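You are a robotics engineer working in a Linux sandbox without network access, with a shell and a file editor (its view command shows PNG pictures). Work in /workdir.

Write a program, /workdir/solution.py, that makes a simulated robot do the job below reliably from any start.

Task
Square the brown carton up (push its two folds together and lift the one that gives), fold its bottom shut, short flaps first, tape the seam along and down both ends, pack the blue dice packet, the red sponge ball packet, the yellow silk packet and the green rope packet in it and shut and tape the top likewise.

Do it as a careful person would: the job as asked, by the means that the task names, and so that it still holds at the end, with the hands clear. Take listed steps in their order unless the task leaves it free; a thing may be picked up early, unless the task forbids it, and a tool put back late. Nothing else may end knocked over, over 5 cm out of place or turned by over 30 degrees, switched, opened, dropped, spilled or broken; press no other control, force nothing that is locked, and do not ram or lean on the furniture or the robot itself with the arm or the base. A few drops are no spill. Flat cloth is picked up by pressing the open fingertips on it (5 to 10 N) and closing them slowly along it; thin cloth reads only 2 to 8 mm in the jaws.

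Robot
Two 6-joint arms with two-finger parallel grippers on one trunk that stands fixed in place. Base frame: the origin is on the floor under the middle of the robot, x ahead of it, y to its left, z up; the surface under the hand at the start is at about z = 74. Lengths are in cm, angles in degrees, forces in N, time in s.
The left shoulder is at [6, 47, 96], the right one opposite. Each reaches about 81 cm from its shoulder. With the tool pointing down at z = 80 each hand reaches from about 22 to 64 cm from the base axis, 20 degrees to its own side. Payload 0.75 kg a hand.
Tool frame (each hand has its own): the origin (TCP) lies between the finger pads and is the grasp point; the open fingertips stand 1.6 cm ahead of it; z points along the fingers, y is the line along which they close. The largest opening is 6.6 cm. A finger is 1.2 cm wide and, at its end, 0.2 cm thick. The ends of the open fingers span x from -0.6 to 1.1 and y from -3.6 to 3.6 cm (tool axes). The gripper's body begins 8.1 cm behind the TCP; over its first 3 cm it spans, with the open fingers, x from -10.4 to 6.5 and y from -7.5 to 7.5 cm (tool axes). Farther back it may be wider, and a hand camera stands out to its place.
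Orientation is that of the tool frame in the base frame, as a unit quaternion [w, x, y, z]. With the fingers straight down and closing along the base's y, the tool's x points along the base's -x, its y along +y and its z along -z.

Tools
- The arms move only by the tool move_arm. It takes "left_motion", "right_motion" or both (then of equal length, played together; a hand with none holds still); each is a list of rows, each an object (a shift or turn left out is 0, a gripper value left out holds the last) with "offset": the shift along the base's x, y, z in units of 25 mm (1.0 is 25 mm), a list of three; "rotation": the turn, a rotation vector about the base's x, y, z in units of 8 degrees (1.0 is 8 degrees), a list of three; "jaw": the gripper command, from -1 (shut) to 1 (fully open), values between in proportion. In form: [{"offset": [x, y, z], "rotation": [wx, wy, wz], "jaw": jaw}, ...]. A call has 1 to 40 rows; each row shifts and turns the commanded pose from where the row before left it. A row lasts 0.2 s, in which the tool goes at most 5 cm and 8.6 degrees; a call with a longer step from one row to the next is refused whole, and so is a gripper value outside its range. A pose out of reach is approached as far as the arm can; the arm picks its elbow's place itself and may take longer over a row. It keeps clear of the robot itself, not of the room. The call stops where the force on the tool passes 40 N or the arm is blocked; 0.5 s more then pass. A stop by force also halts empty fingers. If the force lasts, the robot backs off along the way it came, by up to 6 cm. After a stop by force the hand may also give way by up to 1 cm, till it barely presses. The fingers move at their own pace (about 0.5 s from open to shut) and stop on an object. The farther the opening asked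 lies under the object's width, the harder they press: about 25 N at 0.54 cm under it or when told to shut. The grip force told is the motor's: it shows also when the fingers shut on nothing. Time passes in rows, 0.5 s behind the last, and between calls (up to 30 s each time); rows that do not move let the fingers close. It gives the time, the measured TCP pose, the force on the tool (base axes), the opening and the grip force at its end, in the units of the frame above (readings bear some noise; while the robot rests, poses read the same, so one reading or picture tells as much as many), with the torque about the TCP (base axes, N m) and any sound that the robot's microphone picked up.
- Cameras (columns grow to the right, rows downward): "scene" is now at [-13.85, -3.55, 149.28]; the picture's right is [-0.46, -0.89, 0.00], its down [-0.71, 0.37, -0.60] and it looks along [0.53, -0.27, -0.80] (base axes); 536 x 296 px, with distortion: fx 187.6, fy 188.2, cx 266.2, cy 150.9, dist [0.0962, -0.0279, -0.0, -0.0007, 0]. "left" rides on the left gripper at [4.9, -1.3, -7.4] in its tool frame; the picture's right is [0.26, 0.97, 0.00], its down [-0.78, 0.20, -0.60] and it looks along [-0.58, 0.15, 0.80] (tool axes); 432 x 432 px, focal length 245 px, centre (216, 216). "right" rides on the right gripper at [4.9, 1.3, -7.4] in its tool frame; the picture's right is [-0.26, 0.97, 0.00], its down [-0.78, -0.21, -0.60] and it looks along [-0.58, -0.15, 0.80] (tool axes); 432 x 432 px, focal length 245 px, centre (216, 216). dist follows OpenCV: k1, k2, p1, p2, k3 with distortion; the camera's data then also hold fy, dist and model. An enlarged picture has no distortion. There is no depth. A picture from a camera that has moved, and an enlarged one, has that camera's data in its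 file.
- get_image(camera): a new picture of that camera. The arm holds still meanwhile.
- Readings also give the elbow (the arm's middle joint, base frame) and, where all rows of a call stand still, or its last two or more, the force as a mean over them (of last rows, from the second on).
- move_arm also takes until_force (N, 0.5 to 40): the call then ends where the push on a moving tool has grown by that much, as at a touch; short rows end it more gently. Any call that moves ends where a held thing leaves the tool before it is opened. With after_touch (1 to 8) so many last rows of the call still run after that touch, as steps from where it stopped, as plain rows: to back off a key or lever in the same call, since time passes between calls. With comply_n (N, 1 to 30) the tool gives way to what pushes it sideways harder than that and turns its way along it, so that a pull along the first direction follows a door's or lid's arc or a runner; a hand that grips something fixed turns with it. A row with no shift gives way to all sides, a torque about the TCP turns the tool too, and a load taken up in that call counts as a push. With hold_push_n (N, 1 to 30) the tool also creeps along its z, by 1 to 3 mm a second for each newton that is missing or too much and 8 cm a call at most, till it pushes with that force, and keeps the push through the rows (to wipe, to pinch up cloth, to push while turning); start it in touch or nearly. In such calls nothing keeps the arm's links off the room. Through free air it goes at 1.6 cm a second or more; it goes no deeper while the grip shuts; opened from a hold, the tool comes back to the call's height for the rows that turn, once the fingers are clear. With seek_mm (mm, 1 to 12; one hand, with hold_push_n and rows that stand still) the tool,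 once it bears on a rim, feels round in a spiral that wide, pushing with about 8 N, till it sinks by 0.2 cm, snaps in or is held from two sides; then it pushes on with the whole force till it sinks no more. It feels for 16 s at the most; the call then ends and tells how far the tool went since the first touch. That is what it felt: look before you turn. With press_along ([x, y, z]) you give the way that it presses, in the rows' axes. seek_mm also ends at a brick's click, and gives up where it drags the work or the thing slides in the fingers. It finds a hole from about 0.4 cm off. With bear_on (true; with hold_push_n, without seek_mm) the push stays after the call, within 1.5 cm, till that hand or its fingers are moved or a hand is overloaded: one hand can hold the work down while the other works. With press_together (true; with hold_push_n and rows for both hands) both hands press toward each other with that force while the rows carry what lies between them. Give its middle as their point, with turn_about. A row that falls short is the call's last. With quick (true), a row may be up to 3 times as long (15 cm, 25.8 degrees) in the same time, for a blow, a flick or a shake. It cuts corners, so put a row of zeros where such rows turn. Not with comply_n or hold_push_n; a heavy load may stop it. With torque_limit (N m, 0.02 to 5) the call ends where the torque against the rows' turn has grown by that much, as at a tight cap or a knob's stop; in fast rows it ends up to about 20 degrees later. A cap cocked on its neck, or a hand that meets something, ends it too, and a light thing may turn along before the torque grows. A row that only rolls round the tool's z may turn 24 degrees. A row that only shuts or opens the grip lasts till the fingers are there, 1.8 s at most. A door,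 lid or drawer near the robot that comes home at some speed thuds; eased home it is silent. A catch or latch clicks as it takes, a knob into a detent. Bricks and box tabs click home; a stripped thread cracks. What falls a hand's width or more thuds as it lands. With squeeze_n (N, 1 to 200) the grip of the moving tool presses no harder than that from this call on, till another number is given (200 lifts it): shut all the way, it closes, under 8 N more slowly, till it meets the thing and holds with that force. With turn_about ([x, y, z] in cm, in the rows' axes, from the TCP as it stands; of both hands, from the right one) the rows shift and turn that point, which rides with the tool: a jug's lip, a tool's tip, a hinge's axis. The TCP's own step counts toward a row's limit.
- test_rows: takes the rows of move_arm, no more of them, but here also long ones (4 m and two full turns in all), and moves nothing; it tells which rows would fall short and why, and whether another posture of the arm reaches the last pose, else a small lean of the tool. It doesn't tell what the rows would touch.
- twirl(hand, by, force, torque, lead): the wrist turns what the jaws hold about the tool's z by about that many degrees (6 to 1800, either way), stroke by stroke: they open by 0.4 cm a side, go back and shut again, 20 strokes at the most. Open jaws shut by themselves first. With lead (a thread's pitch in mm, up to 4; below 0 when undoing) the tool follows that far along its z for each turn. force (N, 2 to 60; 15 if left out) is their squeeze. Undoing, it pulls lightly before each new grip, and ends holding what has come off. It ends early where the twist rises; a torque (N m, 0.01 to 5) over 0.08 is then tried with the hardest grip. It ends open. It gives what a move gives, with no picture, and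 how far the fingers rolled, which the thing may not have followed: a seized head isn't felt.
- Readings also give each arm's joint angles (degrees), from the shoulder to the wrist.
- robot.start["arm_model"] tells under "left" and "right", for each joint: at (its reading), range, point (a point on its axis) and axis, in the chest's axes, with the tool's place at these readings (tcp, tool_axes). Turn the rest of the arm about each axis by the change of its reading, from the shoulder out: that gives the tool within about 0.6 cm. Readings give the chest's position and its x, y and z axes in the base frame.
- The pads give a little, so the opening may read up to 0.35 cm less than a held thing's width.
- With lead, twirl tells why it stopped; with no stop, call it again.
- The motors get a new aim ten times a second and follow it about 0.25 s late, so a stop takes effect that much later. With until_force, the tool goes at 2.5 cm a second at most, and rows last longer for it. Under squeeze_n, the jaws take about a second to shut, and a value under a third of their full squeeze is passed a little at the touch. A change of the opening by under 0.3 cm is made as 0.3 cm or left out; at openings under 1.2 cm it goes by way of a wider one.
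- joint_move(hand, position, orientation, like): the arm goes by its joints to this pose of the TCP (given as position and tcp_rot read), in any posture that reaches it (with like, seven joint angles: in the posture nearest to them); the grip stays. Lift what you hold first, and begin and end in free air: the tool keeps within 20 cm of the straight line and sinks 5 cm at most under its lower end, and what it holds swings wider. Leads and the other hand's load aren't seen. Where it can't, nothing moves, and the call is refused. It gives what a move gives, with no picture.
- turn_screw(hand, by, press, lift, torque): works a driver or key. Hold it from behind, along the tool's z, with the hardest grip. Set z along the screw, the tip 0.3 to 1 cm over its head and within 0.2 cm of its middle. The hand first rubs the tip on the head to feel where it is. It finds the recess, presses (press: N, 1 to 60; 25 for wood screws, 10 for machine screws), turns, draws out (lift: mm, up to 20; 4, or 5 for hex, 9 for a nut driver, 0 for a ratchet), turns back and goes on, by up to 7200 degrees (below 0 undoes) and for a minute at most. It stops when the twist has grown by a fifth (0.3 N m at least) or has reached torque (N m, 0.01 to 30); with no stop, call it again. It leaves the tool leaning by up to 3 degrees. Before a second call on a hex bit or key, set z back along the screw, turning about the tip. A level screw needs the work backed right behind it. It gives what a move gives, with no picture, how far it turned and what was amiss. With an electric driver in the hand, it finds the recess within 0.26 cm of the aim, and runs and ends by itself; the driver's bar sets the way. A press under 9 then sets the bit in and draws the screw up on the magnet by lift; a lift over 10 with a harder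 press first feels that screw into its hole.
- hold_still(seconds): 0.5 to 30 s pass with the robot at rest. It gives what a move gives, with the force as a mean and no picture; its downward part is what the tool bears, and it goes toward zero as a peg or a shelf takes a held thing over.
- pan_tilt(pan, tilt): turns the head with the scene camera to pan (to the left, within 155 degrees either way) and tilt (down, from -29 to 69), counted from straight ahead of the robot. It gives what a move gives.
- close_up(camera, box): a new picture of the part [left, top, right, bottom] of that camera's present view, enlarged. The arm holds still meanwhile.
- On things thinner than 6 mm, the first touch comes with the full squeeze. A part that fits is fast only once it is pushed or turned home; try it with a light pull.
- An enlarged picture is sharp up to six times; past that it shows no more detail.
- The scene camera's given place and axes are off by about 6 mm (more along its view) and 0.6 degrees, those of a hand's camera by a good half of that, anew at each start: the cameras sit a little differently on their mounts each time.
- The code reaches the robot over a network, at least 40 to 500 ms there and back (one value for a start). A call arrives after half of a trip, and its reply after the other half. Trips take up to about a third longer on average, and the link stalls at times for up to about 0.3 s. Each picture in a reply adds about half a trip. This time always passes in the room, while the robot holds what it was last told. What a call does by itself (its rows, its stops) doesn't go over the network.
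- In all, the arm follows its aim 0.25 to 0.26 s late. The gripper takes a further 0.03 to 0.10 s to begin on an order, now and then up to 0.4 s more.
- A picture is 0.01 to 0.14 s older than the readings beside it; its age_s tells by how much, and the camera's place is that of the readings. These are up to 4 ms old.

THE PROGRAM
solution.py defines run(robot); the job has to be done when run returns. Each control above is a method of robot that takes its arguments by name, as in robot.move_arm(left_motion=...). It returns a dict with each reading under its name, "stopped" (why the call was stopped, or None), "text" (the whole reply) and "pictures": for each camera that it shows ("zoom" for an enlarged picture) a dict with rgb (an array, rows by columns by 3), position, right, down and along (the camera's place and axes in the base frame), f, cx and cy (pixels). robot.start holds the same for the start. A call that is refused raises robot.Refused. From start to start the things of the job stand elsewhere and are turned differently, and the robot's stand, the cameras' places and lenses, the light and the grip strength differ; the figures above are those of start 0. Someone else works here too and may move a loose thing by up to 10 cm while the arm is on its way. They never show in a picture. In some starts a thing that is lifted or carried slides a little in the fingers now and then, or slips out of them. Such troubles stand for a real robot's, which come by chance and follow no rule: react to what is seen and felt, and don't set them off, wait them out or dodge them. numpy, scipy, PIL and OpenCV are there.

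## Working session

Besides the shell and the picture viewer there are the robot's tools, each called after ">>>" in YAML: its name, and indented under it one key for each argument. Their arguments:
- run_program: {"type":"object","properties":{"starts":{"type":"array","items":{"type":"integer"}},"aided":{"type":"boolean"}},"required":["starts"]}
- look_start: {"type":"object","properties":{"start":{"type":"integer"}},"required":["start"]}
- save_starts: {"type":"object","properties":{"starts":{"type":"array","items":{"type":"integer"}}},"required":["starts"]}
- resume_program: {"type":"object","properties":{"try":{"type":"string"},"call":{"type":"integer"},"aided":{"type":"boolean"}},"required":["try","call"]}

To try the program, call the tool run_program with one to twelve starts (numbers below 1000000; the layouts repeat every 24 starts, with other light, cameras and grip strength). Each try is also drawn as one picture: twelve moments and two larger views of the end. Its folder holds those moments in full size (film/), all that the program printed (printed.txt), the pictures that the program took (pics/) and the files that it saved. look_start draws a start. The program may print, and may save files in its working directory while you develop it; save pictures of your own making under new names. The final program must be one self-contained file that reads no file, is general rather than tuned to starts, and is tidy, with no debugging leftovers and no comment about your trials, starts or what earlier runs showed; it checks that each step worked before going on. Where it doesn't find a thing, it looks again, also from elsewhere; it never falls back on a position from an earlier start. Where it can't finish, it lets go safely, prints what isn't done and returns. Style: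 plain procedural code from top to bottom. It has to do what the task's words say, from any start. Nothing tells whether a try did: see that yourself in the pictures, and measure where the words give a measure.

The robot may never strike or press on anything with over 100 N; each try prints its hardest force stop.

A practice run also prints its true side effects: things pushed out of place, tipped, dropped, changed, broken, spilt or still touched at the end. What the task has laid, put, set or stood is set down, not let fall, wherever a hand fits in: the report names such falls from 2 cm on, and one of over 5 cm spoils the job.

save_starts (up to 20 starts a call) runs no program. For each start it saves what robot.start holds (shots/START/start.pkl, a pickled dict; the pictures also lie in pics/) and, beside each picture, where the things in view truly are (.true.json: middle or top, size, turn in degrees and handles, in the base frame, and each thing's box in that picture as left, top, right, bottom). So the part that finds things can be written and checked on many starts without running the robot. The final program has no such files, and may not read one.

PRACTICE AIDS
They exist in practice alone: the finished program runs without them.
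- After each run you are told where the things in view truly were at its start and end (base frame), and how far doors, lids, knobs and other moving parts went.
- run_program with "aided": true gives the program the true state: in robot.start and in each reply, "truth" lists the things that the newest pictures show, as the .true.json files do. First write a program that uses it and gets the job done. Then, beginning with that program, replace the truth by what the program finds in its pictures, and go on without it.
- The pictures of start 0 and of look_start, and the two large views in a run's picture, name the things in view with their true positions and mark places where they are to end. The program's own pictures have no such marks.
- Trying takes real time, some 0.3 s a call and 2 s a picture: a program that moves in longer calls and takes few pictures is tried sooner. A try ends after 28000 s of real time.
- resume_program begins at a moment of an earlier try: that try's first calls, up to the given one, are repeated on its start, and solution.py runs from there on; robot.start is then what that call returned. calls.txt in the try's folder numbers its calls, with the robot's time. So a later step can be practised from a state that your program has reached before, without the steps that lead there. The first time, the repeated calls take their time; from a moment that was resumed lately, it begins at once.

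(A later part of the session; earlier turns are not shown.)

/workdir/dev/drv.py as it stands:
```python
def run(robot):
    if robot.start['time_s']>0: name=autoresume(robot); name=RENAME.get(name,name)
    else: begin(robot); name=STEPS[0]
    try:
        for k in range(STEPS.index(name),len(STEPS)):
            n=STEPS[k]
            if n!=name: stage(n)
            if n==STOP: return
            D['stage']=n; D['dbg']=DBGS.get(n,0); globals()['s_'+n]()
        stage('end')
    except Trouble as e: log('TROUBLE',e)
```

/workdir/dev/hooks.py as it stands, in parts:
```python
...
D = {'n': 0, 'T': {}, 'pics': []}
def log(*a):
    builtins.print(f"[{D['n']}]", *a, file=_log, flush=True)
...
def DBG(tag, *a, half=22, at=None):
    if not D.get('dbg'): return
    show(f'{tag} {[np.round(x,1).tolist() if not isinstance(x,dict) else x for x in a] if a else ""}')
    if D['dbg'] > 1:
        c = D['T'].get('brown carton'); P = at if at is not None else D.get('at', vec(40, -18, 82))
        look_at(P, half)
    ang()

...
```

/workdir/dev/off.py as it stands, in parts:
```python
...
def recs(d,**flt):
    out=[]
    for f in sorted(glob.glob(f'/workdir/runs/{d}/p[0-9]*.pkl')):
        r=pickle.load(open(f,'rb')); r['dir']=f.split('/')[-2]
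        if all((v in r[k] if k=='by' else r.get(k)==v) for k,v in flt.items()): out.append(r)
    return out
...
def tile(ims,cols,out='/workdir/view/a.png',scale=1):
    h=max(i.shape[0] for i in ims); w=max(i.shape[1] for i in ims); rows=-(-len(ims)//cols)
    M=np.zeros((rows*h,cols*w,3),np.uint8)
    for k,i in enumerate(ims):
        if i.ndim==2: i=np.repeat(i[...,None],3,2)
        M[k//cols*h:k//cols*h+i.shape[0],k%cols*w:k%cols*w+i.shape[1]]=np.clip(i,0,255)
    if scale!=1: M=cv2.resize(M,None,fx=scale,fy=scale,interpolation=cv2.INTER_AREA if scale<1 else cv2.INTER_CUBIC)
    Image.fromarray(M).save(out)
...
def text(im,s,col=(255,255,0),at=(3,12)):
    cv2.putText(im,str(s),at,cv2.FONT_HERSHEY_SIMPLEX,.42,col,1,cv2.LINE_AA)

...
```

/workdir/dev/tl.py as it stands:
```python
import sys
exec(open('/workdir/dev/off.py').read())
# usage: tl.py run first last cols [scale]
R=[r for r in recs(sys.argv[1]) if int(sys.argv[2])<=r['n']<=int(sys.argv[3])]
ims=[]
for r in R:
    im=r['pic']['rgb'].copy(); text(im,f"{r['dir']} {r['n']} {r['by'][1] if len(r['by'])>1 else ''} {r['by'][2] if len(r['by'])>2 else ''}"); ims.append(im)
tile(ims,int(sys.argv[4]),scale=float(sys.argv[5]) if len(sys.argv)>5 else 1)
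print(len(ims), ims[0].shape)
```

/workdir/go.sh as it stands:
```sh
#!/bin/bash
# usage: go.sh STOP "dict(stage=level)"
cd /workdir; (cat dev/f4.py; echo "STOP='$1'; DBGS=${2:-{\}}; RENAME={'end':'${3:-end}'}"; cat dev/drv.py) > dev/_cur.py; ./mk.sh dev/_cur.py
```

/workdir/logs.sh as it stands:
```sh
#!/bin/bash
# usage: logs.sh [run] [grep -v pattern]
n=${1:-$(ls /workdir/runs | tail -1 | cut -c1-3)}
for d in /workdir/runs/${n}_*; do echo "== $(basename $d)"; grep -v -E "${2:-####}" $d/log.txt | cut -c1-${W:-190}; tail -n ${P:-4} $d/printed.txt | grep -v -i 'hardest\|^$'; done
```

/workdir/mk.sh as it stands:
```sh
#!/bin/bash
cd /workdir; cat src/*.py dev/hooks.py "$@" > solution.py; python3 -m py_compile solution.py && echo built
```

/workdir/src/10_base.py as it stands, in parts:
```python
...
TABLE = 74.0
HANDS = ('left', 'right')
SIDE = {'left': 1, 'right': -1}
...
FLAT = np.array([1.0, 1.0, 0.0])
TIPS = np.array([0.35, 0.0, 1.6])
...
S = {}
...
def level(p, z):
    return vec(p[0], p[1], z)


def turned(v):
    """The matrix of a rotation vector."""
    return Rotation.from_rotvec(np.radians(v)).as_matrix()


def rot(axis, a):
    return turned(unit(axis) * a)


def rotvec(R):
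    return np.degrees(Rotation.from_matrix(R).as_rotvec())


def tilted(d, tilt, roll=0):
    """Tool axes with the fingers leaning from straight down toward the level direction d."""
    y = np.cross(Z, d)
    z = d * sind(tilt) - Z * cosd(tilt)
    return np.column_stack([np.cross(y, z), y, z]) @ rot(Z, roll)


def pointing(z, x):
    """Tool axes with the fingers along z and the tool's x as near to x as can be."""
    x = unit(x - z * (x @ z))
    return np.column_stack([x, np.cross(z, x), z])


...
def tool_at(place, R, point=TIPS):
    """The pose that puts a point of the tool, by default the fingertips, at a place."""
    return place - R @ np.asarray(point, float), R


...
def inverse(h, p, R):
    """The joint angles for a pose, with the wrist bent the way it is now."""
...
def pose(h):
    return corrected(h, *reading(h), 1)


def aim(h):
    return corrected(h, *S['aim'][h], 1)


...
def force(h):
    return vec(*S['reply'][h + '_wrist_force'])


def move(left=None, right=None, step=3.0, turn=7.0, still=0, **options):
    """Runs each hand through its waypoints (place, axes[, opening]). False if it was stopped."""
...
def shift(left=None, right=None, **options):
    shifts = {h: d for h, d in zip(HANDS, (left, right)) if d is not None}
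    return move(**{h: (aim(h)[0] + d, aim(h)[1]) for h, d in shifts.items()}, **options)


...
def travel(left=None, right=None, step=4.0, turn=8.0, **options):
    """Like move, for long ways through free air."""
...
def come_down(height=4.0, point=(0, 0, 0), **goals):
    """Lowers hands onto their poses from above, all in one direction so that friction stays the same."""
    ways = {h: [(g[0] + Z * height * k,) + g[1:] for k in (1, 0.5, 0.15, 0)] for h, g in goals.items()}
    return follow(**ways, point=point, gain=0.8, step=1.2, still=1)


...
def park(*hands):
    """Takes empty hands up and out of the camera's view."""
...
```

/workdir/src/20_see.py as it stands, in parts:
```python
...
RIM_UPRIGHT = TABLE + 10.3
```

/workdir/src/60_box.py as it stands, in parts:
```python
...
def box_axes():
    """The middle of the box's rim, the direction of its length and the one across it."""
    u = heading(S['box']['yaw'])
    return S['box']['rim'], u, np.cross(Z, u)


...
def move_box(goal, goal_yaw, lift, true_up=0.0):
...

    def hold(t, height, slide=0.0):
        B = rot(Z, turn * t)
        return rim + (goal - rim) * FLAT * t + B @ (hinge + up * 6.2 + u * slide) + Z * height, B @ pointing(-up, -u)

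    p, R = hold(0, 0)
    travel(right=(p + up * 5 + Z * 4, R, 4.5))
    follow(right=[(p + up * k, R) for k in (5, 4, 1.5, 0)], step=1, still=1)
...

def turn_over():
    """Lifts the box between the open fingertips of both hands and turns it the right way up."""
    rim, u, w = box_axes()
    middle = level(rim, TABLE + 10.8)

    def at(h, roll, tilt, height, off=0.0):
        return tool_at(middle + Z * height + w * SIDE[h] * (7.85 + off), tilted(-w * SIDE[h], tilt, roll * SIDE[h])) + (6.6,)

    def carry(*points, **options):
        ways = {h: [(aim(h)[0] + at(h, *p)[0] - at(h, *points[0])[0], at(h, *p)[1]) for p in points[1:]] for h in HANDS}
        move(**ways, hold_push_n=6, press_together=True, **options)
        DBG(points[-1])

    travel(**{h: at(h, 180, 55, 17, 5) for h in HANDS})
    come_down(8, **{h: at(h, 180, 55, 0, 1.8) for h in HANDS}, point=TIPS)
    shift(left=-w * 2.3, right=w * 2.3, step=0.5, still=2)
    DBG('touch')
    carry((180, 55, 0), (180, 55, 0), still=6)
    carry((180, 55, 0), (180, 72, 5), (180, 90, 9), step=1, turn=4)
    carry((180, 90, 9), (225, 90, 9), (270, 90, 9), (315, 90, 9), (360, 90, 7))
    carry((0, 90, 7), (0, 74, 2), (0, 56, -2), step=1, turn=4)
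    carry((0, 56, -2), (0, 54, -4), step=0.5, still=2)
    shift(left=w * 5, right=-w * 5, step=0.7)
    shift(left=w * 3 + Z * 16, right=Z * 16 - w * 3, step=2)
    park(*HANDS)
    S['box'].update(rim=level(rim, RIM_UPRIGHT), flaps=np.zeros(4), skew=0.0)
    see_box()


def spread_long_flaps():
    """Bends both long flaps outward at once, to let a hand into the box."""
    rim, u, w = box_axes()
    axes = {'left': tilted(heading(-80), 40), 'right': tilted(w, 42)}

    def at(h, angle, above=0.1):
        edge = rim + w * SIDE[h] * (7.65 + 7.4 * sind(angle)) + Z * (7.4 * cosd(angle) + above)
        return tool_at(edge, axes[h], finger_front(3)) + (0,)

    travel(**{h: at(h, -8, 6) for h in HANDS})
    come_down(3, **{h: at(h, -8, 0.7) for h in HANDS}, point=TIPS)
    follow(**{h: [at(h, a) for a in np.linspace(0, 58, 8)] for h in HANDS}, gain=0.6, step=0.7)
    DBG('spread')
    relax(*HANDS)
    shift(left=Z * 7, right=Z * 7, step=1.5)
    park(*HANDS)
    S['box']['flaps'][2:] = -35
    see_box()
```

>>> resume_program:
  try: "080_start4"
  call: 455
  aided: true

```text
start 4: the program ran to its end; ended at 874 s after 61 calls; force stops 2, the hardest at 41 N; side effects: none; picture: runs/081_start4/film.png
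truly, at the start (base frame, cm): blue dice packet middle [50.9, 4.5, 76.0], turned 3.0 degrees; brown carton inside top [34.7, -18.7, 81.8], turned -8.0 degrees; red sponge ball packet middle [45.3, 11.0, 76.5], turned -2.0 degrees; yellow silk packet middle [50.3, 17.6, 75.8], turned 2.0 degrees; green rope packet middle [46.2, 23.8, 76.3], turned -3.0 degrees; brown carton left bottom flap middle [30.7, -22.3, 74.8], turned to 0.0 degrees (shut 90.0, open 0.0); brown carton front bottom flap middle [34.1, -23.1, 74.2], turned to 0.0 degrees (shut 90.0, open 0.0); brown carton left wall middle [31.8, -13.9, 74.8], turned to 2.0 degrees (shut 90.0, open 0.0); brown carton back bottom flap middle [49.0, -25.1, 75.1], turned to 0.0 degrees (shut 90.0, open 0.0); brown carton back wall middle [50.2, -16.3, 75.1], turned to 178.0 degrees (shut 90.0, open 0.0); brown carton left top flap middle [33.0, -5.4, 74.8], turned to 0.0 degrees (shut 90.0, open 0.0); brown carton front top flap middle [36.5, -5.5, 74.2], turned to 0.0 degrees (shut 90.0, open 0.0); brown carton back top flap middle [51.3, -7.5, 75.1], turned to 0.0 degrees (shut 90.0, open 0.0); red tape gun middle [44.4, -43.8, 76.9], turned 17.0 degrees; stock tray middle [48.3, 14.0, 74.6], turned 0.0 degrees; carton leaflet middle [74.7, -12.8, 87.3], turned -89.0 degrees
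truly, at the end (base frame, cm): brown carton middle [47.7, -24.5, 85.4], turned -108.0 degrees; blue dice packet middle [50.9, 4.5, 76.0], turned 3.0 degrees; brown carton inside top [45.9, -15.8, 85.4], turned -108.0 degrees; red sponge ball packet middle [45.3, 11.0, 76.5], turned -2.0 degrees; yellow silk packet middle [50.3, 17.6, 75.8], turned 2.0 degrees; green rope packet middle [46.2, 23.8, 76.3], turned -3.0 degrees; red tape gun middle [45.2, -51.3, 76.9], turned 17.0 degrees; brown carton front bottom flap middle [44.1, -19.3, 85.4], turned to 90.5 degrees (shut 90.0, open 0.0); brown carton right bottom flap middle [46.0, -15.9, 92.7], turned to 95.8 degrees (shut 90.0, open 0.0); red t-shirt middle [59.4, 42.7, 79.0], its own corners (two of the hem, then the upper outer ends) [[55.1, 32.8, 74.6], [56.9, 36.0, 74.5], [63.4, 33.0, 77.4], [61.9, 33.0, 74.8]], the middle of its top edge [61.6, 48.5, 82.3], 12% lying open; brown carton right wall middle [50.1, -17.3, 96.5], turned to 90.5 degrees (shut 90.0, open 0.0); brown carton front top flap middle [56.1, -27.3, 85.4], turned to 0.6 degrees (shut 90.0, open 0.0); washing basket middle [60.0, 43.0, 78.2], turned -180.0 degrees; brown carton right top flap middle [58.1, -20.0, 96.5], turned to 0.0 degrees (shut 90.0, open 0.0)
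truly, parts that move: brown carton left bottom flap turns from 90 (shut) to 0 (open) degrees: 0 at the start, 0 to 172 on the way, 96.5 at the end; brown carton front bottom flap turns from 90 (shut) to 0 (open) degrees: 0 at the start, -3.9 to 90.9 on the way, 90.5 at the end; brown carton left wall turns from 90 (shut) to 0 (open) degrees: 2 at the start, 2 to 91.7 on the way, 90.5 at the end; brown carton back bottom flap turns from 90 (shut) to 0 (open) degrees: 0 at the start, 0 to 90.8 on the way, 89.6 at the end; brown carton back wall turns from 90 (shut) to 0 (open) degrees: 178 at the start, 88.3 to 178 on the way, 89.5 at the end; brown carton left top flap turns from 90 (shut) to 0 (open) degrees: 0 at the start, 0 to 1 on the way, 1 at the end; brown carton front top flap turns from 90 (shut) to 0 (open) degrees: 0 at the start, -6.9 to 4.8 on the way, 0.6 at the end; brown carton back top flap turns from 90 (shut) to 0 (open) degrees: 0 at the start, -0.5 to 2 on the way, 1.1 at the end
```

```bash
cd /workdir; ls runs | tail -2; W=230 ./logs.sh "" '     A |heard: rip'; python3 dev/tl.py '081*' 0 999 4 0.75
```

```text
080_start4
081_start4
== 081_start4
[455] 080_start4 end 0.11
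[461] touch  t=777.2 | l p[42.6 -4.3 84.9] e[ 1.2  0.8 -0.2] a2.2 F[-11.   14.7   2.7] g6.6 | r p[ 37.8 -23.2  84.9] e[-0.2 -0.7 -0.6] a0.8 F[-7.9 -6.3  4. ] g6.6
[463] (180, 55, 0)  t=779.8 | l p[43.1 -4.2 84.8] e[ 1.8  0.9 -0.3] a2.7 F[-10.8  16.5   3.2] g6.6 | r p[ 38.  -23.   84.9] e[ 0.  -0.6 -0.6] a1.1 F[-7.6 -9.8  3.9] g6.6
[465] (180, 90, 9)  t=783.0 | l p[45.6 -3.9 93.1] e[ 4.2  1.2 -0. ] a6.3 F[ 3.6 10.8  3.1] g6.58 | r p[ 39.2 -22.3  93.2] e[ 1.2  0.2 -0.4] a2.1 F[ -1.6 -12.2   4.7] g6.6
[467] (360, 90, 7)  t=789.7 | l p[44.9 -4.4 91.9] e[3.5 0.7 0.1] a2.9 F[-6.2 15.1  5.7] g6.6 | r p[ 39.3 -22.3  91.7] e[ 1.3  0.2 -0.5] a2.7 F[-4.9 -9.1  3.5] g6.6
[469] (0, 56, -2)  t=792.9 | l p[44.6 -4.6 83.2] e[ 3.3  1.  -0.4] a3.8 F[-10.8  19.8   4.7] g6.6 | r p[ 38.5 -21.7  82.4] e[ 0.4  0.4 -1.6] a3.6 F[-3.1 -7.7 -9.8] g6.59
[471] (0, 54, -4)  t=795.2 | l p[44.8 -4.5 81.2] e[ 3.6  1.1 -0.5] a3.9 F[-7.9 17.5  4.4] g6.6 | r p[ 38.9 -21.6  81.5] e[ 0.8  0.4 -0.6] a3.3 F[ -7.4 -11.1   6.1] g6.59
[479] box [ 38.  -21.9  84.3] -103 [ 0.  -0.   0.6  0. ] skew 0 tilt 90 z 85.4
[479] #### ck flare t=808.8
[492]   STOP row 2 (left hand):  at 40 N  call move
[492] spread  t=828.4 | l p[ 41.5 -16.1  92.5] e[0. 0. 0.] a0.0 F[-13.8  19.   -0.4] g0.0 | r p[ 26.8 -19.5  88.8] e[0. 0. 0.] a0.0 F[ 0.2  1.4 -5.8] g0.0
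[498] box [ 40.4 -22.1  84.3] -108 [  0.    0.    0.6 -35. ] skew 0 tilt 89 z 85.4
[498] #### ck topack t=837.5
[498] handover (array([30.,  0., 74.]), -62.94940299291389)
[509]   >> right row 2 (row 2: joint 6 at its end ; short by 0.6 cm and 3.0 degrees)
[509] carried  t=859.8 | l p[ 27.   49.7 105.1] e[ 0.  -0.3  1.1] a1.2 F[ 3.  -0.2  0.2] g6.6 | r p[ 30.6 -21.7  92.4] e[0. 0. 0.] a0.0 F[ 4.4  9.9 -2. ] g0.0
[513]   >> right row 1 (row 1: joint 6 at its end ; short by 0.8 cm and 0.0 degrees)
[514]   >> right row 1 (row 1: joint 6 at its end ; short by 2.1 cm and 0.0 degrees)
[516] box [ 40.4 -22.1  84.3] -108 [  0.    0.    0.6 -35. ] skew 0 tilt 89 z 85.4
[516] #### ck pack t=873.7
11 (294, 536, 3)
```

View /workdir/view/a.png

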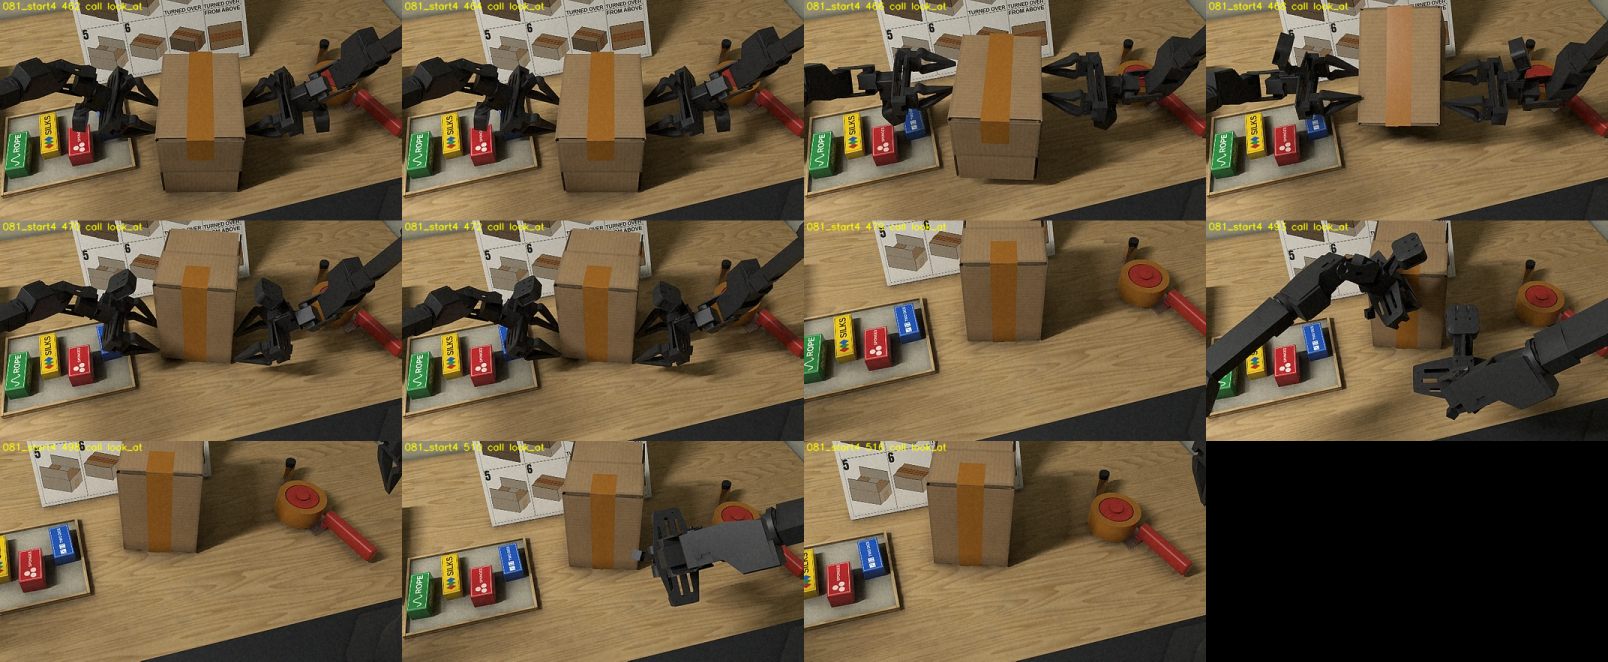

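```bash
cd /workdir && python3 - <<'EOF'
s=open('src/60_box.py').read()
a=s.index("def turn_over():"); b=s.index("def spread_long_flaps")
s=s[:a]+'''def turn_over():
    """Lifts the box between the open fingertips of both hands and turns it the right way up."""
    rim, u, w = box_axes()
    middle = level(rim, TABLE + 10.8)
    lag = {h: np.zeros(3) for h in HANDS}
    twist = {h: np.eye(3) for h in HANDS}

    def at(h, roll, tilt, height, off=0.0):
        return tool_at(middle + Z * height + w * SIDE[h] * (7.85 + off), tilted(-w * SIDE[h], tilt, roll * SIDE[h])) + (6.6,)

    def carry(*points):
        """Both hands have to stay on one axis and square to the walls, or the box slips."""
        for point in points:
            goals = {h: at(h, *point) for h in HANDS}
            move(**{h: (g[0] + lag[h], twist[h] @ g[1]) for h, g in goals.items()}, step=1, turn=6, still=1,
                 hold_push_n=9, press_together=True)
            for h, g in goals.items():
                p, R = pose(h)
                miss = g[0] - p
                lag[h] = np.clip(lag[h] + 0.7 * (miss - w * (miss @ w)), -5, 5)
                twist[h] = turned(0.6 * np.degrees(np.cross(R[:, 2], g[1][:, 2]))) @ twist[h]
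            DBG_FLIP(point, goals)
        DBG(points[-1])

    travel(**{h: at(h, 180, 55, 17, 5) for h in HANDS})
    come_down(8, **{h: at(h, 180, 55, 0, 1.8) for h in HANDS}, point=TIPS)
    shift(left=-w * 2.3, right=w * 2.3, step=0.5, still=2)
    lag.update({h: aim(h)[0] - at(h, 180, 55, 0)[0] for h in HANDS})
    carry(*[(180, 55, 0)] * 3)
    carry((180, 64, 2.5), (180, 74, 5), (180, 83, 7.5), (180, 90, 9), (180, 90, 9))
    carry(*[(roll, 90, 9) for roll in range(200, 361, 20)])
    carry((0, 83, 6), (0, 74, 2), (0, 64, -1), (0, 56, -2.5), (0, 54, -3.8))
    shift(left=w * 5, right=-w * 5, step=0.7)
    shift(left=w * 3 + Z * 16, right=Z * 16 - w * 3, step=2)
    park(*HANDS)
    S['box'].update(rim=level(rim, RIM_UPRIGHT), flaps=np.zeros(4), skew=0.0)
    see_box()


'''+s[b:]
open('src/60_box.py','w').write(s)
s=open('dev/hooks.py').read()
s+='''
def DBG_FLIP(point, goals):
    if not D.get('dbg'): return
    rim, u, w = box_axes(); B = np.column_stack([u, w, Z])
    log('  flip', point, *[f"{h[0]} {(pose(h)[0] - g[0]) @ B} {rotvec(pose(h)[1] @ g[1].T) @ B} F{force(h) @ w:.0f}" for h, g in goals.items()])
'''
open('dev/hooks.py','w').write(s)
EOF
./go.sh pack "dict(flip=2,flare=2,topack=2,pack=2)" flip
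```

```text
built
```

>>> resume_program:
  try: "080_start4"
  call: 455
  aided: true

```text
start 4: the program ran to its end; ended at 886 s after 76 calls; force stops 0; side effects: none; picture: runs/082_start4/film.png
truly, at the start (base frame, cm): blue dice packet middle [50.9, 4.5, 76.0], turned 3.0 degrees; brown carton inside top [34.7, -18.7, 81.8], turned -8.0 degrees; red sponge ball packet middle [45.3, 11.0, 76.5], turned -2.0 degrees; yellow silk packet middle [50.3, 17.6, 75.8], turned 2.0 degrees; green rope packet middle [46.2, 23.8, 76.3], turned -3.0 degrees; brown carton left bottom flap middle [30.7, -22.3, 74.8], turned to 0.0 degrees (shut 90.0, open 0.0); brown carton front bottom flap middle [34.1, -23.1, 74.2], turned to 0.0 degrees (shut 90.0, open 0.0); brown carton left wall middle [31.8, -13.9, 74.8], turned to 2.0 degrees (shut 90.0, open 0.0); brown carton back bottom flap middle [49.0, -25.1, 75.1], turned to 0.0 degrees (shut 90.0, open 0.0); brown carton back wall middle [50.2, -16.3, 75.1], turned to 178.0 degrees (shut 90.0, open 0.0); brown carton left top flap middle [33.0, -5.4, 74.8], turned to 0.0 degrees (shut 90.0, open 0.0); brown carton front top flap middle [36.5, -5.5, 74.2], turned to 0.0 degrees (shut 90.0, open 0.0); brown carton back top flap middle [51.3, -7.5, 75.1], turned to 0.0 degrees (shut 90.0, open 0.0); red tape gun middle [44.4, -43.8, 76.9], turned 17.0 degrees; stock tray middle [48.3, 14.0, 74.6], turned 0.0 degrees; carton leaflet middle [74.7, -12.8, 87.3], turned -89.0 degrees
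truly, at the end (base frame, cm): brown carton middle [32.9, -23.6, 79.2], turned 96.0 degrees; blue dice packet middle [50.9, 4.5, 76.0], turned 3.0 degrees; brown carton inside top [40.6, -22.7, 74.8], turned 96.0 degrees; red sponge ball packet middle [45.3, 11.0, 76.5], turned -2.0 degrees; yellow silk packet middle [50.3, 17.6, 75.8], turned 2.0 degrees; green rope packet middle [46.2, 23.8, 76.3], turned -3.0 degrees; brown carton left top flap middle [41.7, -34.0, 87.8], turned to 0.0 degrees (shut 90.0, open 0.0); brown carton front top flap middle [30.9, -23.8, 87.5], turned to -31.9 degrees (shut 90.0, open 0.0); brown carton left wall middle [41.8, -34.0, 79.3], turned to 90.5 degrees (shut 90.0, open 0.0); red tape gun middle [45.2, -51.3, 76.9], turned 17.0 degrees; brown carton left bottom flap middle [41.4, -30.2, 74.8], turned to 93.6 degrees (shut 90.0, open 0.0); brown carton back top flap middle [49.9, -21.9, 87.8], turned to -27.3 degrees (shut 90.0, open 0.0); red t-shirt middle [59.4, 42.7, 79.0], its own corners (two of the hem, then the upper outer ends) [[55.1, 32.8, 74.6], [56.9, 36.0, 74.5], [63.4, 33.0, 77.4], [61.9, 33.0, 74.8]], the middle of its top edge [61.6, 48.5, 82.3], 12% lying open; brown carton front bottom flap middle [36.7, -23.2, 74.2], turned to 90.4 degrees (shut 90.0, open 0.0); washing basket middle [60.0, 43.0, 78.2], turned -180.0 degrees; brown carton back wall middle [48.2, -22.1, 79.3], turned to 89.5 degrees (shut 90.0, open 0.0)
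truly, parts that move: brown carton left bottom flap turns from 90 (shut) to 0 (open) degrees: 0 at the start, 0 to 98.1 on the way, 93.6 at the end; brown carton front bottom flap turns from 90 (shut) to 0 (open) degrees: 0 at the start, 0 to 90.6 on the way, 90.4 at the end; brown carton left wall turns from 90 (shut) to 0 (open) degrees: 2 at the start, 2 to 90.6 on the way, 90.5 at the end; brown carton back bottom flap turns from 90 (shut) to 0 (open) degrees: 0 at the start, 0 to 89.8 on the way, 89.7 at the end; brown carton back wall turns from 90 (shut) to 0 (open) degrees: 178 at the start, 89.4 to 178 on the way, 89.5 at the end; brown carton left top flap turns from 90 (shut) to 0 (open) degrees: 0 at the start, 0 to 0 on the way, 0 at the end; brown carton front top flap turns from 90 (shut) to 0 (open) degrees: 0 at the start, -68.3 to 1.3 on the way, -31.9 at the end; brown carton back top flap turns from 90 (shut) to 0 (open) degrees: 0 at the start, -53.1 to 2 on the way, -27.3 at the end
```

```bash
cd /workdir && W=130 ./logs.sh "" '     A |heard: rip|t=.*\| l p'; python3 dev/tl.py '082*' 0 999 5 0.6;  ./go.sh drag1 "dict(pack=2)"
```

```text
== 082_start4
[455] 080_start4 end 0.11
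[462]   flip (180, 55, 0) l [ 0.6  0.7 -0.7] [ 1.7 -0.4  2. ] F13 r [ 0.1 -0.1 -0.5] [-1.1  0.1 -0.3] F-12
[463]   flip (180, 55, 0) l [ 0.5  0.8 -0.5] [1.5 0.  1.5] F13 r [ 0.2  0.  -0.5] [-0.9  0.4 -0.5] F-10
[464]   flip (180, 55, 0) l [ 0.8  1.  -0.1] [ 0.6 -0.1  1.4] F9 r [ 0.3  0.2 -0.3] [-0.3  0.3 -0.9] F-12
[466]   flip (180, 64, 2.5) l [ 1.5  1.7 -1. ] [0.5 0.8 2.8] F10 r [0.5 1.1 0.1] [-0.1  0.2 -0.9] F-11
[467]   flip (180, 74, 5) l [ 1.3  2.  -1.8] [1.2 2.6 3.3] F8 r [0.5 1.7 0.5] [ 0.2 -0.  -1. ] F-15
[468]   flip (180, 83, 7.5) l [1.4 2.2 0.1] [-0.6  3.6  3.3] F12 r [0.5 1.9 0.2] [ 0.2  0.9 -1.2] F-18
[469]   flip (180, 90, 9) l [0.9 2.2 1. ] [-1.   4.1  2.2] F14 r [0.2 1.9 0.2] [ 0.5  1.2 -0.6] F-19
[470]   flip (180, 90, 9) l [0.6 2.1 1.2] [-1.   3.8  0.9] F25 r [0.1 2.  0.1] [ 0.3  1.  -0.3] F-22
[472]   flip (200, 90, 9) l [0.1 2.1 0.6] [-1.1  4.1 -0.1] F18 r [-0.3  2.  -0.1] [0.2 1.3 0.2] F-13
[473]   flip (220, 90, 9) l [-0.   2.   0.2] [-0.9  4.3 -0.3] F17 r [-0.5  1.9 -0.2] [0.1 1.6 0.6] F-14
[474]   flip (240, 90, 9) l [-0.   1.9  0.1] [-0.9  4.6 -0.6] F20 r [-0.3  1.9 -0.4] [-0.4  2.2  0.1] F-15
[475]   flip (260, 90, 9) l [ 0.   1.9 -0. ] [-1.   4.9 -0.3] F21 r [ 0.   1.8 -0.5] [-0.7  2.6 -0.1] F-18
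[476]   flip (280, 90, 9) l [-0.1  1.9 -0.1] [-0.8  4.8 -0.7] F14 r [-0.1  1.8 -0.6] [-0.7  3.1  0.3] F-12
[477]   flip (300, 90, 9) l [-0.2  1.7 -0.2] [-0.5  5.1 -1.1] F19 r [ 0.5  1.6 -0.3] [-0.6  3.5 -0.9] F-14
[478]   flip (320, 90, 9) l [-0.3  1.6 -0.6] [ 0.8  4.8 -1.7] F19 r [1.  1.4 0.2] [ 0.3  3.2 -1.8] F-14
[479]   flip (340, 90, 9) l [ 0.   1.5 -0.9] [ 1.4  4.6 -1. ] F16 r [1.  1.3 0.4] [ 0.9  2.9 -1.7] F-16
[480]   flip (360, 90, 9) l [ 0.2  1.5 -0.7] [ 1.4  5.1 -0.5] F17 r [0.7 1.3 0.3] [ 0.5  2.8 -1.5] F-18
[482]   flip (0, 83, 6) l [-0.1  1.5  0.1] [ 0.4  4.  -0.5] F19 r [0.4 1.3 0.7] [ 0.7  1.7 -1.2] F-23
[483]   flip (0, 74, 2) l [-0.7  1.2  0.9] [ 0.1  3.6 -0.5] F16 r [-0.2  0.9 -0.1] [-0.1  2.3 -0.5] F-20
[484]   flip (0, 64, -1) l [0.5 2.2 1.5] [-0.6  2.8  1.3] F24 r [-1.7  1.7  0.3] [0.8 1.2 3.1] F-16
[485]   flip (0, 56, -2.5) l [-0.7  1.7  0.3] [0.2 4.2 0.6] F13 r [-1.3  1.1 -0.5] [-1.   1.8  1.4] F-14
[486]   flip (0, 54, -3.8) l [-0.5  1.7 -0.4] [0.6 3.2 0.9] F20 r [-0.4  1.  -0.2] [-0.8  0.   0.9] F-17
[494] box [ 39.4 -13.9  84.3] -13 [ 0.  -0.   0.   1.3] skew 0 tilt 90 z 79.2
[494] #### ck flare t=827.2
[513] box [ 39.7 -11.8  84.3] -11 [  0.   -0.  -35.  -35.4] skew 0 tilt 90 z 79.2
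[513] #### ck topack t=856.7
[513] handover (array([30.,  0., 74.]), -62.94940299291389)
[524]   >> right row 4 (row 4: joint 6 at its end ; short by 0.3 cm and 4.0 degrees)
[531] box [ 40.5 -22.9  84.3] -84 [  0.   -0.  -27.3 -31.9] skew 0 tilt 90 z 79.2
[531] #### ck pack t=885.8
9 (294, 536, 3)
built
```

View /workdir/view/a.png

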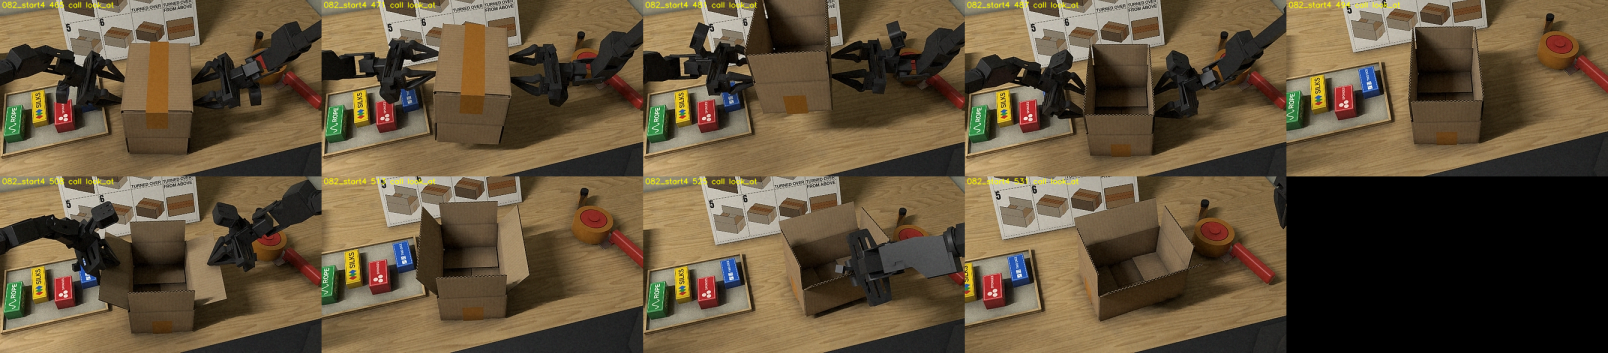

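```bash
cd /workdir && python3 - <<'EOF'
s=open('src/60_box.py').read()
s=s.replace("""    def hold(t, height, slide=0.0):
        B = rot(Z, turn * t)
        return rim + (goal - rim) * FLAT * t + B @ (hinge + up * 6.2 + u * slide) + Z * height, B @ pointing(-up, -u)

    p, R = hold(0, 0)
""","""    def held(t, height, side):
        B = rot(Z, turn * t)
        return rim + (goal - rim) * FLAT * t + B @ (hinge + up * 6.2) + Z * height, B @ pointing(-up, u * side)

    side = min((-1, 1), key=lambda k: max(0, *[abs(inverse('right', *held(t, 0, k))[5]) - 150 for t in np.linspace(0, 1, 7)]))

    def hold(t, height):
        return held(t, height, side)

    p, R = hold(0, 0)
""")
s=s.replace("turned(0.6 * np.degrees(np.cross(R[:, 2], g[1][:, 2]))) @ twist[h]","turned(0.6 * rotvec(g[1] @ R.T)) @ twist[h]")
open('src/60_box.py','w').write(s)
EOF
./go.sh drag1 "dict(pack=2)"
```

```text
built
```

>>> resume_program:
  try: "082_start4"
  call: 531
  aided: true

```text
start 4: the program ran to its end; ended at 1200 s after 181 calls; force stops 0; side effects: none; picture: runs/083_start4/film.png
truly, at the start (base frame, cm): blue dice packet middle [50.9, 4.5, 76.0], turned 3.0 degrees; brown carton inside top [34.7, -18.7, 81.8], turned -8.0 degrees; red sponge ball packet middle [45.3, 11.0, 76.5], turned -2.0 degrees; yellow silk packet middle [50.3, 17.6, 75.8], turned 2.0 degrees; green rope packet middle [46.2, 23.8, 76.3], turned -3.0 degrees; brown carton left bottom flap middle [30.7, -22.3, 74.8], turned to 0.0 degrees (shut 90.0, open 0.0); brown carton front bottom flap middle [34.1, -23.1, 74.2], turned to 0.0 degrees (shut 90.0, open 0.0); brown carton left wall middle [31.8, -13.9, 74.8], turned to 2.0 degrees (shut 90.0, open 0.0); brown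 carton back bottom flap middle [49.0, -25.1, 75.1], turned to 0.0 degrees (shut 90.0, open 0.0); brown carton back wall middle [50.2, -16.3, 75.1], turned to 178.0 degrees (shut 90.0, open 0.0); brown carton left top flap middle [33.0, -5.4, 74.8], turned to 0.0 degrees (shut 90.0, open 0.0); brown carton front top flap middle [36.5, -5.5, 74.2], turned to 0.0 degrees (shut 90.0, open 0.0); brown carton back top flap middle [51.3, -7.5, 75.1], turned to 0.0 degrees (shut 90.0, open 0.0); red tape gun middle [44.4, -43.8, 76.9], turned 17.0 degrees; stock tray middle [48.3, 14.0, 74.6], turned 0.0 degrees; carton leaflet middle [74.7, -12.8, 87.3], turned -89.0 degrees
truly, at the end (base frame, cm): brown carton middle [32.7, -23.6, 79.2], turned 96.0 degrees; blue dice packet middle [37.3, -28.7, 76.2], turned -84.0 degrees; brown carton inside top [40.4, -22.8, 74.8], turned 96.0 degrees; red sponge ball packet middle [26.4, 8.7, 75.9], turned -64.0 degrees; yellow silk packet middle [43.4, -26.8, 76.0], turned -86.0 degrees; green rope packet middle [36.1, -18.8, 76.5], turned 96.0 degrees; brown carton left top flap middle [41.5, -34.0, 87.8], turned to 0.0 degrees (shut 90.0, open 0.0); brown carton front top flap middle [30.6, -23.9, 87.5], turned to -33.6 degrees (shut 90.0, open 0.0); brown carton left wall middle [41.5, -34.0, 79.3], turned to 90.5 degrees (shut 90.0, open 0.0); red tape gun middle [45.2, -51.3, 76.9], turned 17.0 degrees; brown carton left bottom flap middle [41.2, -30.2, 74.6], turned to 90.0 degrees (shut 90.0, open 0.0); brown carton back top flap middle [49.7, -22.0, 87.8], turned to -27.3 degrees (shut 90.0, open 0.0); red t-shirt middle [59.4, 42.7, 79.0], its own corners (two of the hem, then the upper outer ends) [[55.1, 32.8, 74.6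], [56.9, 36.0, 74.5], [63.4, 33.0, 77.4], [61.9, 33.0, 74.8]], the middle of its top edge [61.6, 48.5, 82.3], 12% lying open; brown carton front bottom flap middle [36.5, -23.2, 74.2], turned to 90.3 degrees (shut 90.0, open 0.0); brown carton back wall middle [48.0, -22.2, 79.3], turned to 89.5 degrees (shut 90.0, open 0.0); washing basket middle [60.0, 43.0, 78.2], turned -180.0 degrees
truly, parts that move: brown carton left bottom flap turns from 90 (shut) to 0 (open) degrees: 0 at the start, 0 to 98.1 on the way, 90 at the end; brown carton front bottom flap turns from 90 (shut) to 0 (open) degrees: 0 at the start, 0 to 90.6 on the way, 90.3 at the end; brown carton left wall turns from 90 (shut) to 0 (open) degrees: 2 at the start, 2 to 90.6 on the way, 90.5 at the end; brown carton back bottom flap turns from 90 (shut) to 0 (open) degrees: 0 at the start, 0 to 89.8 on the way, 89.7 at the end; brown carton back wall turns from 90 (shut) to 0 (open) degrees: 178 at the start, 89.5 to 178 on the way, 89.5 at the end; brown carton left top flap turns from 90 (shut) to 0 (open) degrees: 0 at the start, 0 to 0 on the way, 0 at the end; brown carton front top flap turns from 90 (shut) to 0 (open) degrees: 0 at the start, -68.3 to 1.3 on the way, -33.6 at the end; brown carton back top flap turns from 90 (shut) to 0 (open) degrees: 0 at the start, -27.3 to 0 on the way, -27.3 at the end
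```

```bash
cd /workdir && W=150 ./logs.sh "" '     A |heard: rip|t=.*\| l p'; python3 - <<'EOF'
exec(open('/workdir/dev/off.py').read())
R=[r for r in recs('083*') if r['cam']!='scene' or 'DBG' in r['by']]
ims=[]
for r in R:
    im=r['pic']['rgb']
    im=(cv2.resize(im,(294,294)) if r['cam']!='scene' else im[:,121:415]).copy(); text(im,f"{r['n']} {r['by'][3] if r['cam']=='scene' else r['cam']}"); ims.append(im)
tile(ims,8,scale=.7)
EOF
```

```text
== 083_start4
[531] 082_start4 pack 0.10
[533] green [46.3 24.6 76.3] 0 err [0.1 0.8] 3
[536] left sees green [46.5 24.6 76.3] -4 err [0.3 0.8] -1
[557] green [29.7  0.5 75.7] 119 err [0.1 0.4] 1
[559] right sees green [29.8  0.  75.7] 118 err [ 0.2 -0.1] 0
[583] yellow [50.5 18.3 75.8] 4 err [0.2 0.7] 2
[586] left sees yellow [50.8 18.3 75.8] 2 err [0.5 0.7] 0
[607] yellow [29.6  0.8 75.2] 118 err [0.1 0.2] 1
[608]   >> right row 20 (row 20: the arm is stretched; short by 0.5 cm and 0.0 degrees)
[609] right sees yellow [29.7  0.1 75.2] 118 err [ 0.2 -0.5] 1
[633] red [45.7 11.3 76.5] -1 err [0.3 0.7] 4
[636] left sees red [45.4 11.2 76.5] -5 err [-0.   0.6] 0
[657] red [29.9  0.2 75.9] 117 err [0.2 0.3] 0
[658]   MOVED red sponge ball packet [29.7 -0.1 75.9] [28.7, 2.5, 75.9] hand 9 ['pick', 'travel', 'move', 'call']
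[659]   MOVED red sponge ball packet [28.7  2.5 75.9] [27.2, 6.6, 75.9] hand 8 ['g', 'packet_near', 'hand_view', 'call']
[659] right sees red NOT FOUND
[660]   MOVED red sponge ball packet [27.2  6.6 75.9] [26.4, 8.7, 75.9] hand 26 ['park', 'shift', 'move', 'call']
[663] blue [51.2  5.2 76. ] 4 err [0.3 0.7] 1
[666] left sees blue [51.2  5.2 76. ] 3 err [0.3 0.7] 0
[687] blue [29.9  0.  75.4] 119 err [0.  0.4] 1
[689] right sees blue [30.  -0.4 75.4] 118 err [0.1 0. ] 0
[707]   MOVED blue dice packet [ 37.7 -28.7  77.2] [37.3, -28.7, 76.2] hand 2 ['set_down', 'jaws', 'move', 'call']
[712] box [ 40.4 -22.9  84.3] -84 [  0.   -0.  -27.3 -33.6] skew 1 tilt 90 z 79.2
[712]      T blue dice packet [37.3, -28.7, 76.2] yaw=-84.0 tilt=0
[712]      T red sponge ball packet [26.4, 8.7, 75.9] yaw=-64.0 tilt=0
[712]      T yellow silk packet [43.4, -26.8, 76.0] yaw=-86.0 tilt=0
[712]      T green rope packet [36.1, -18.8, 76.5] yaw=96.0 tilt=0
[712] #### ck drag1 t=1199.9
```

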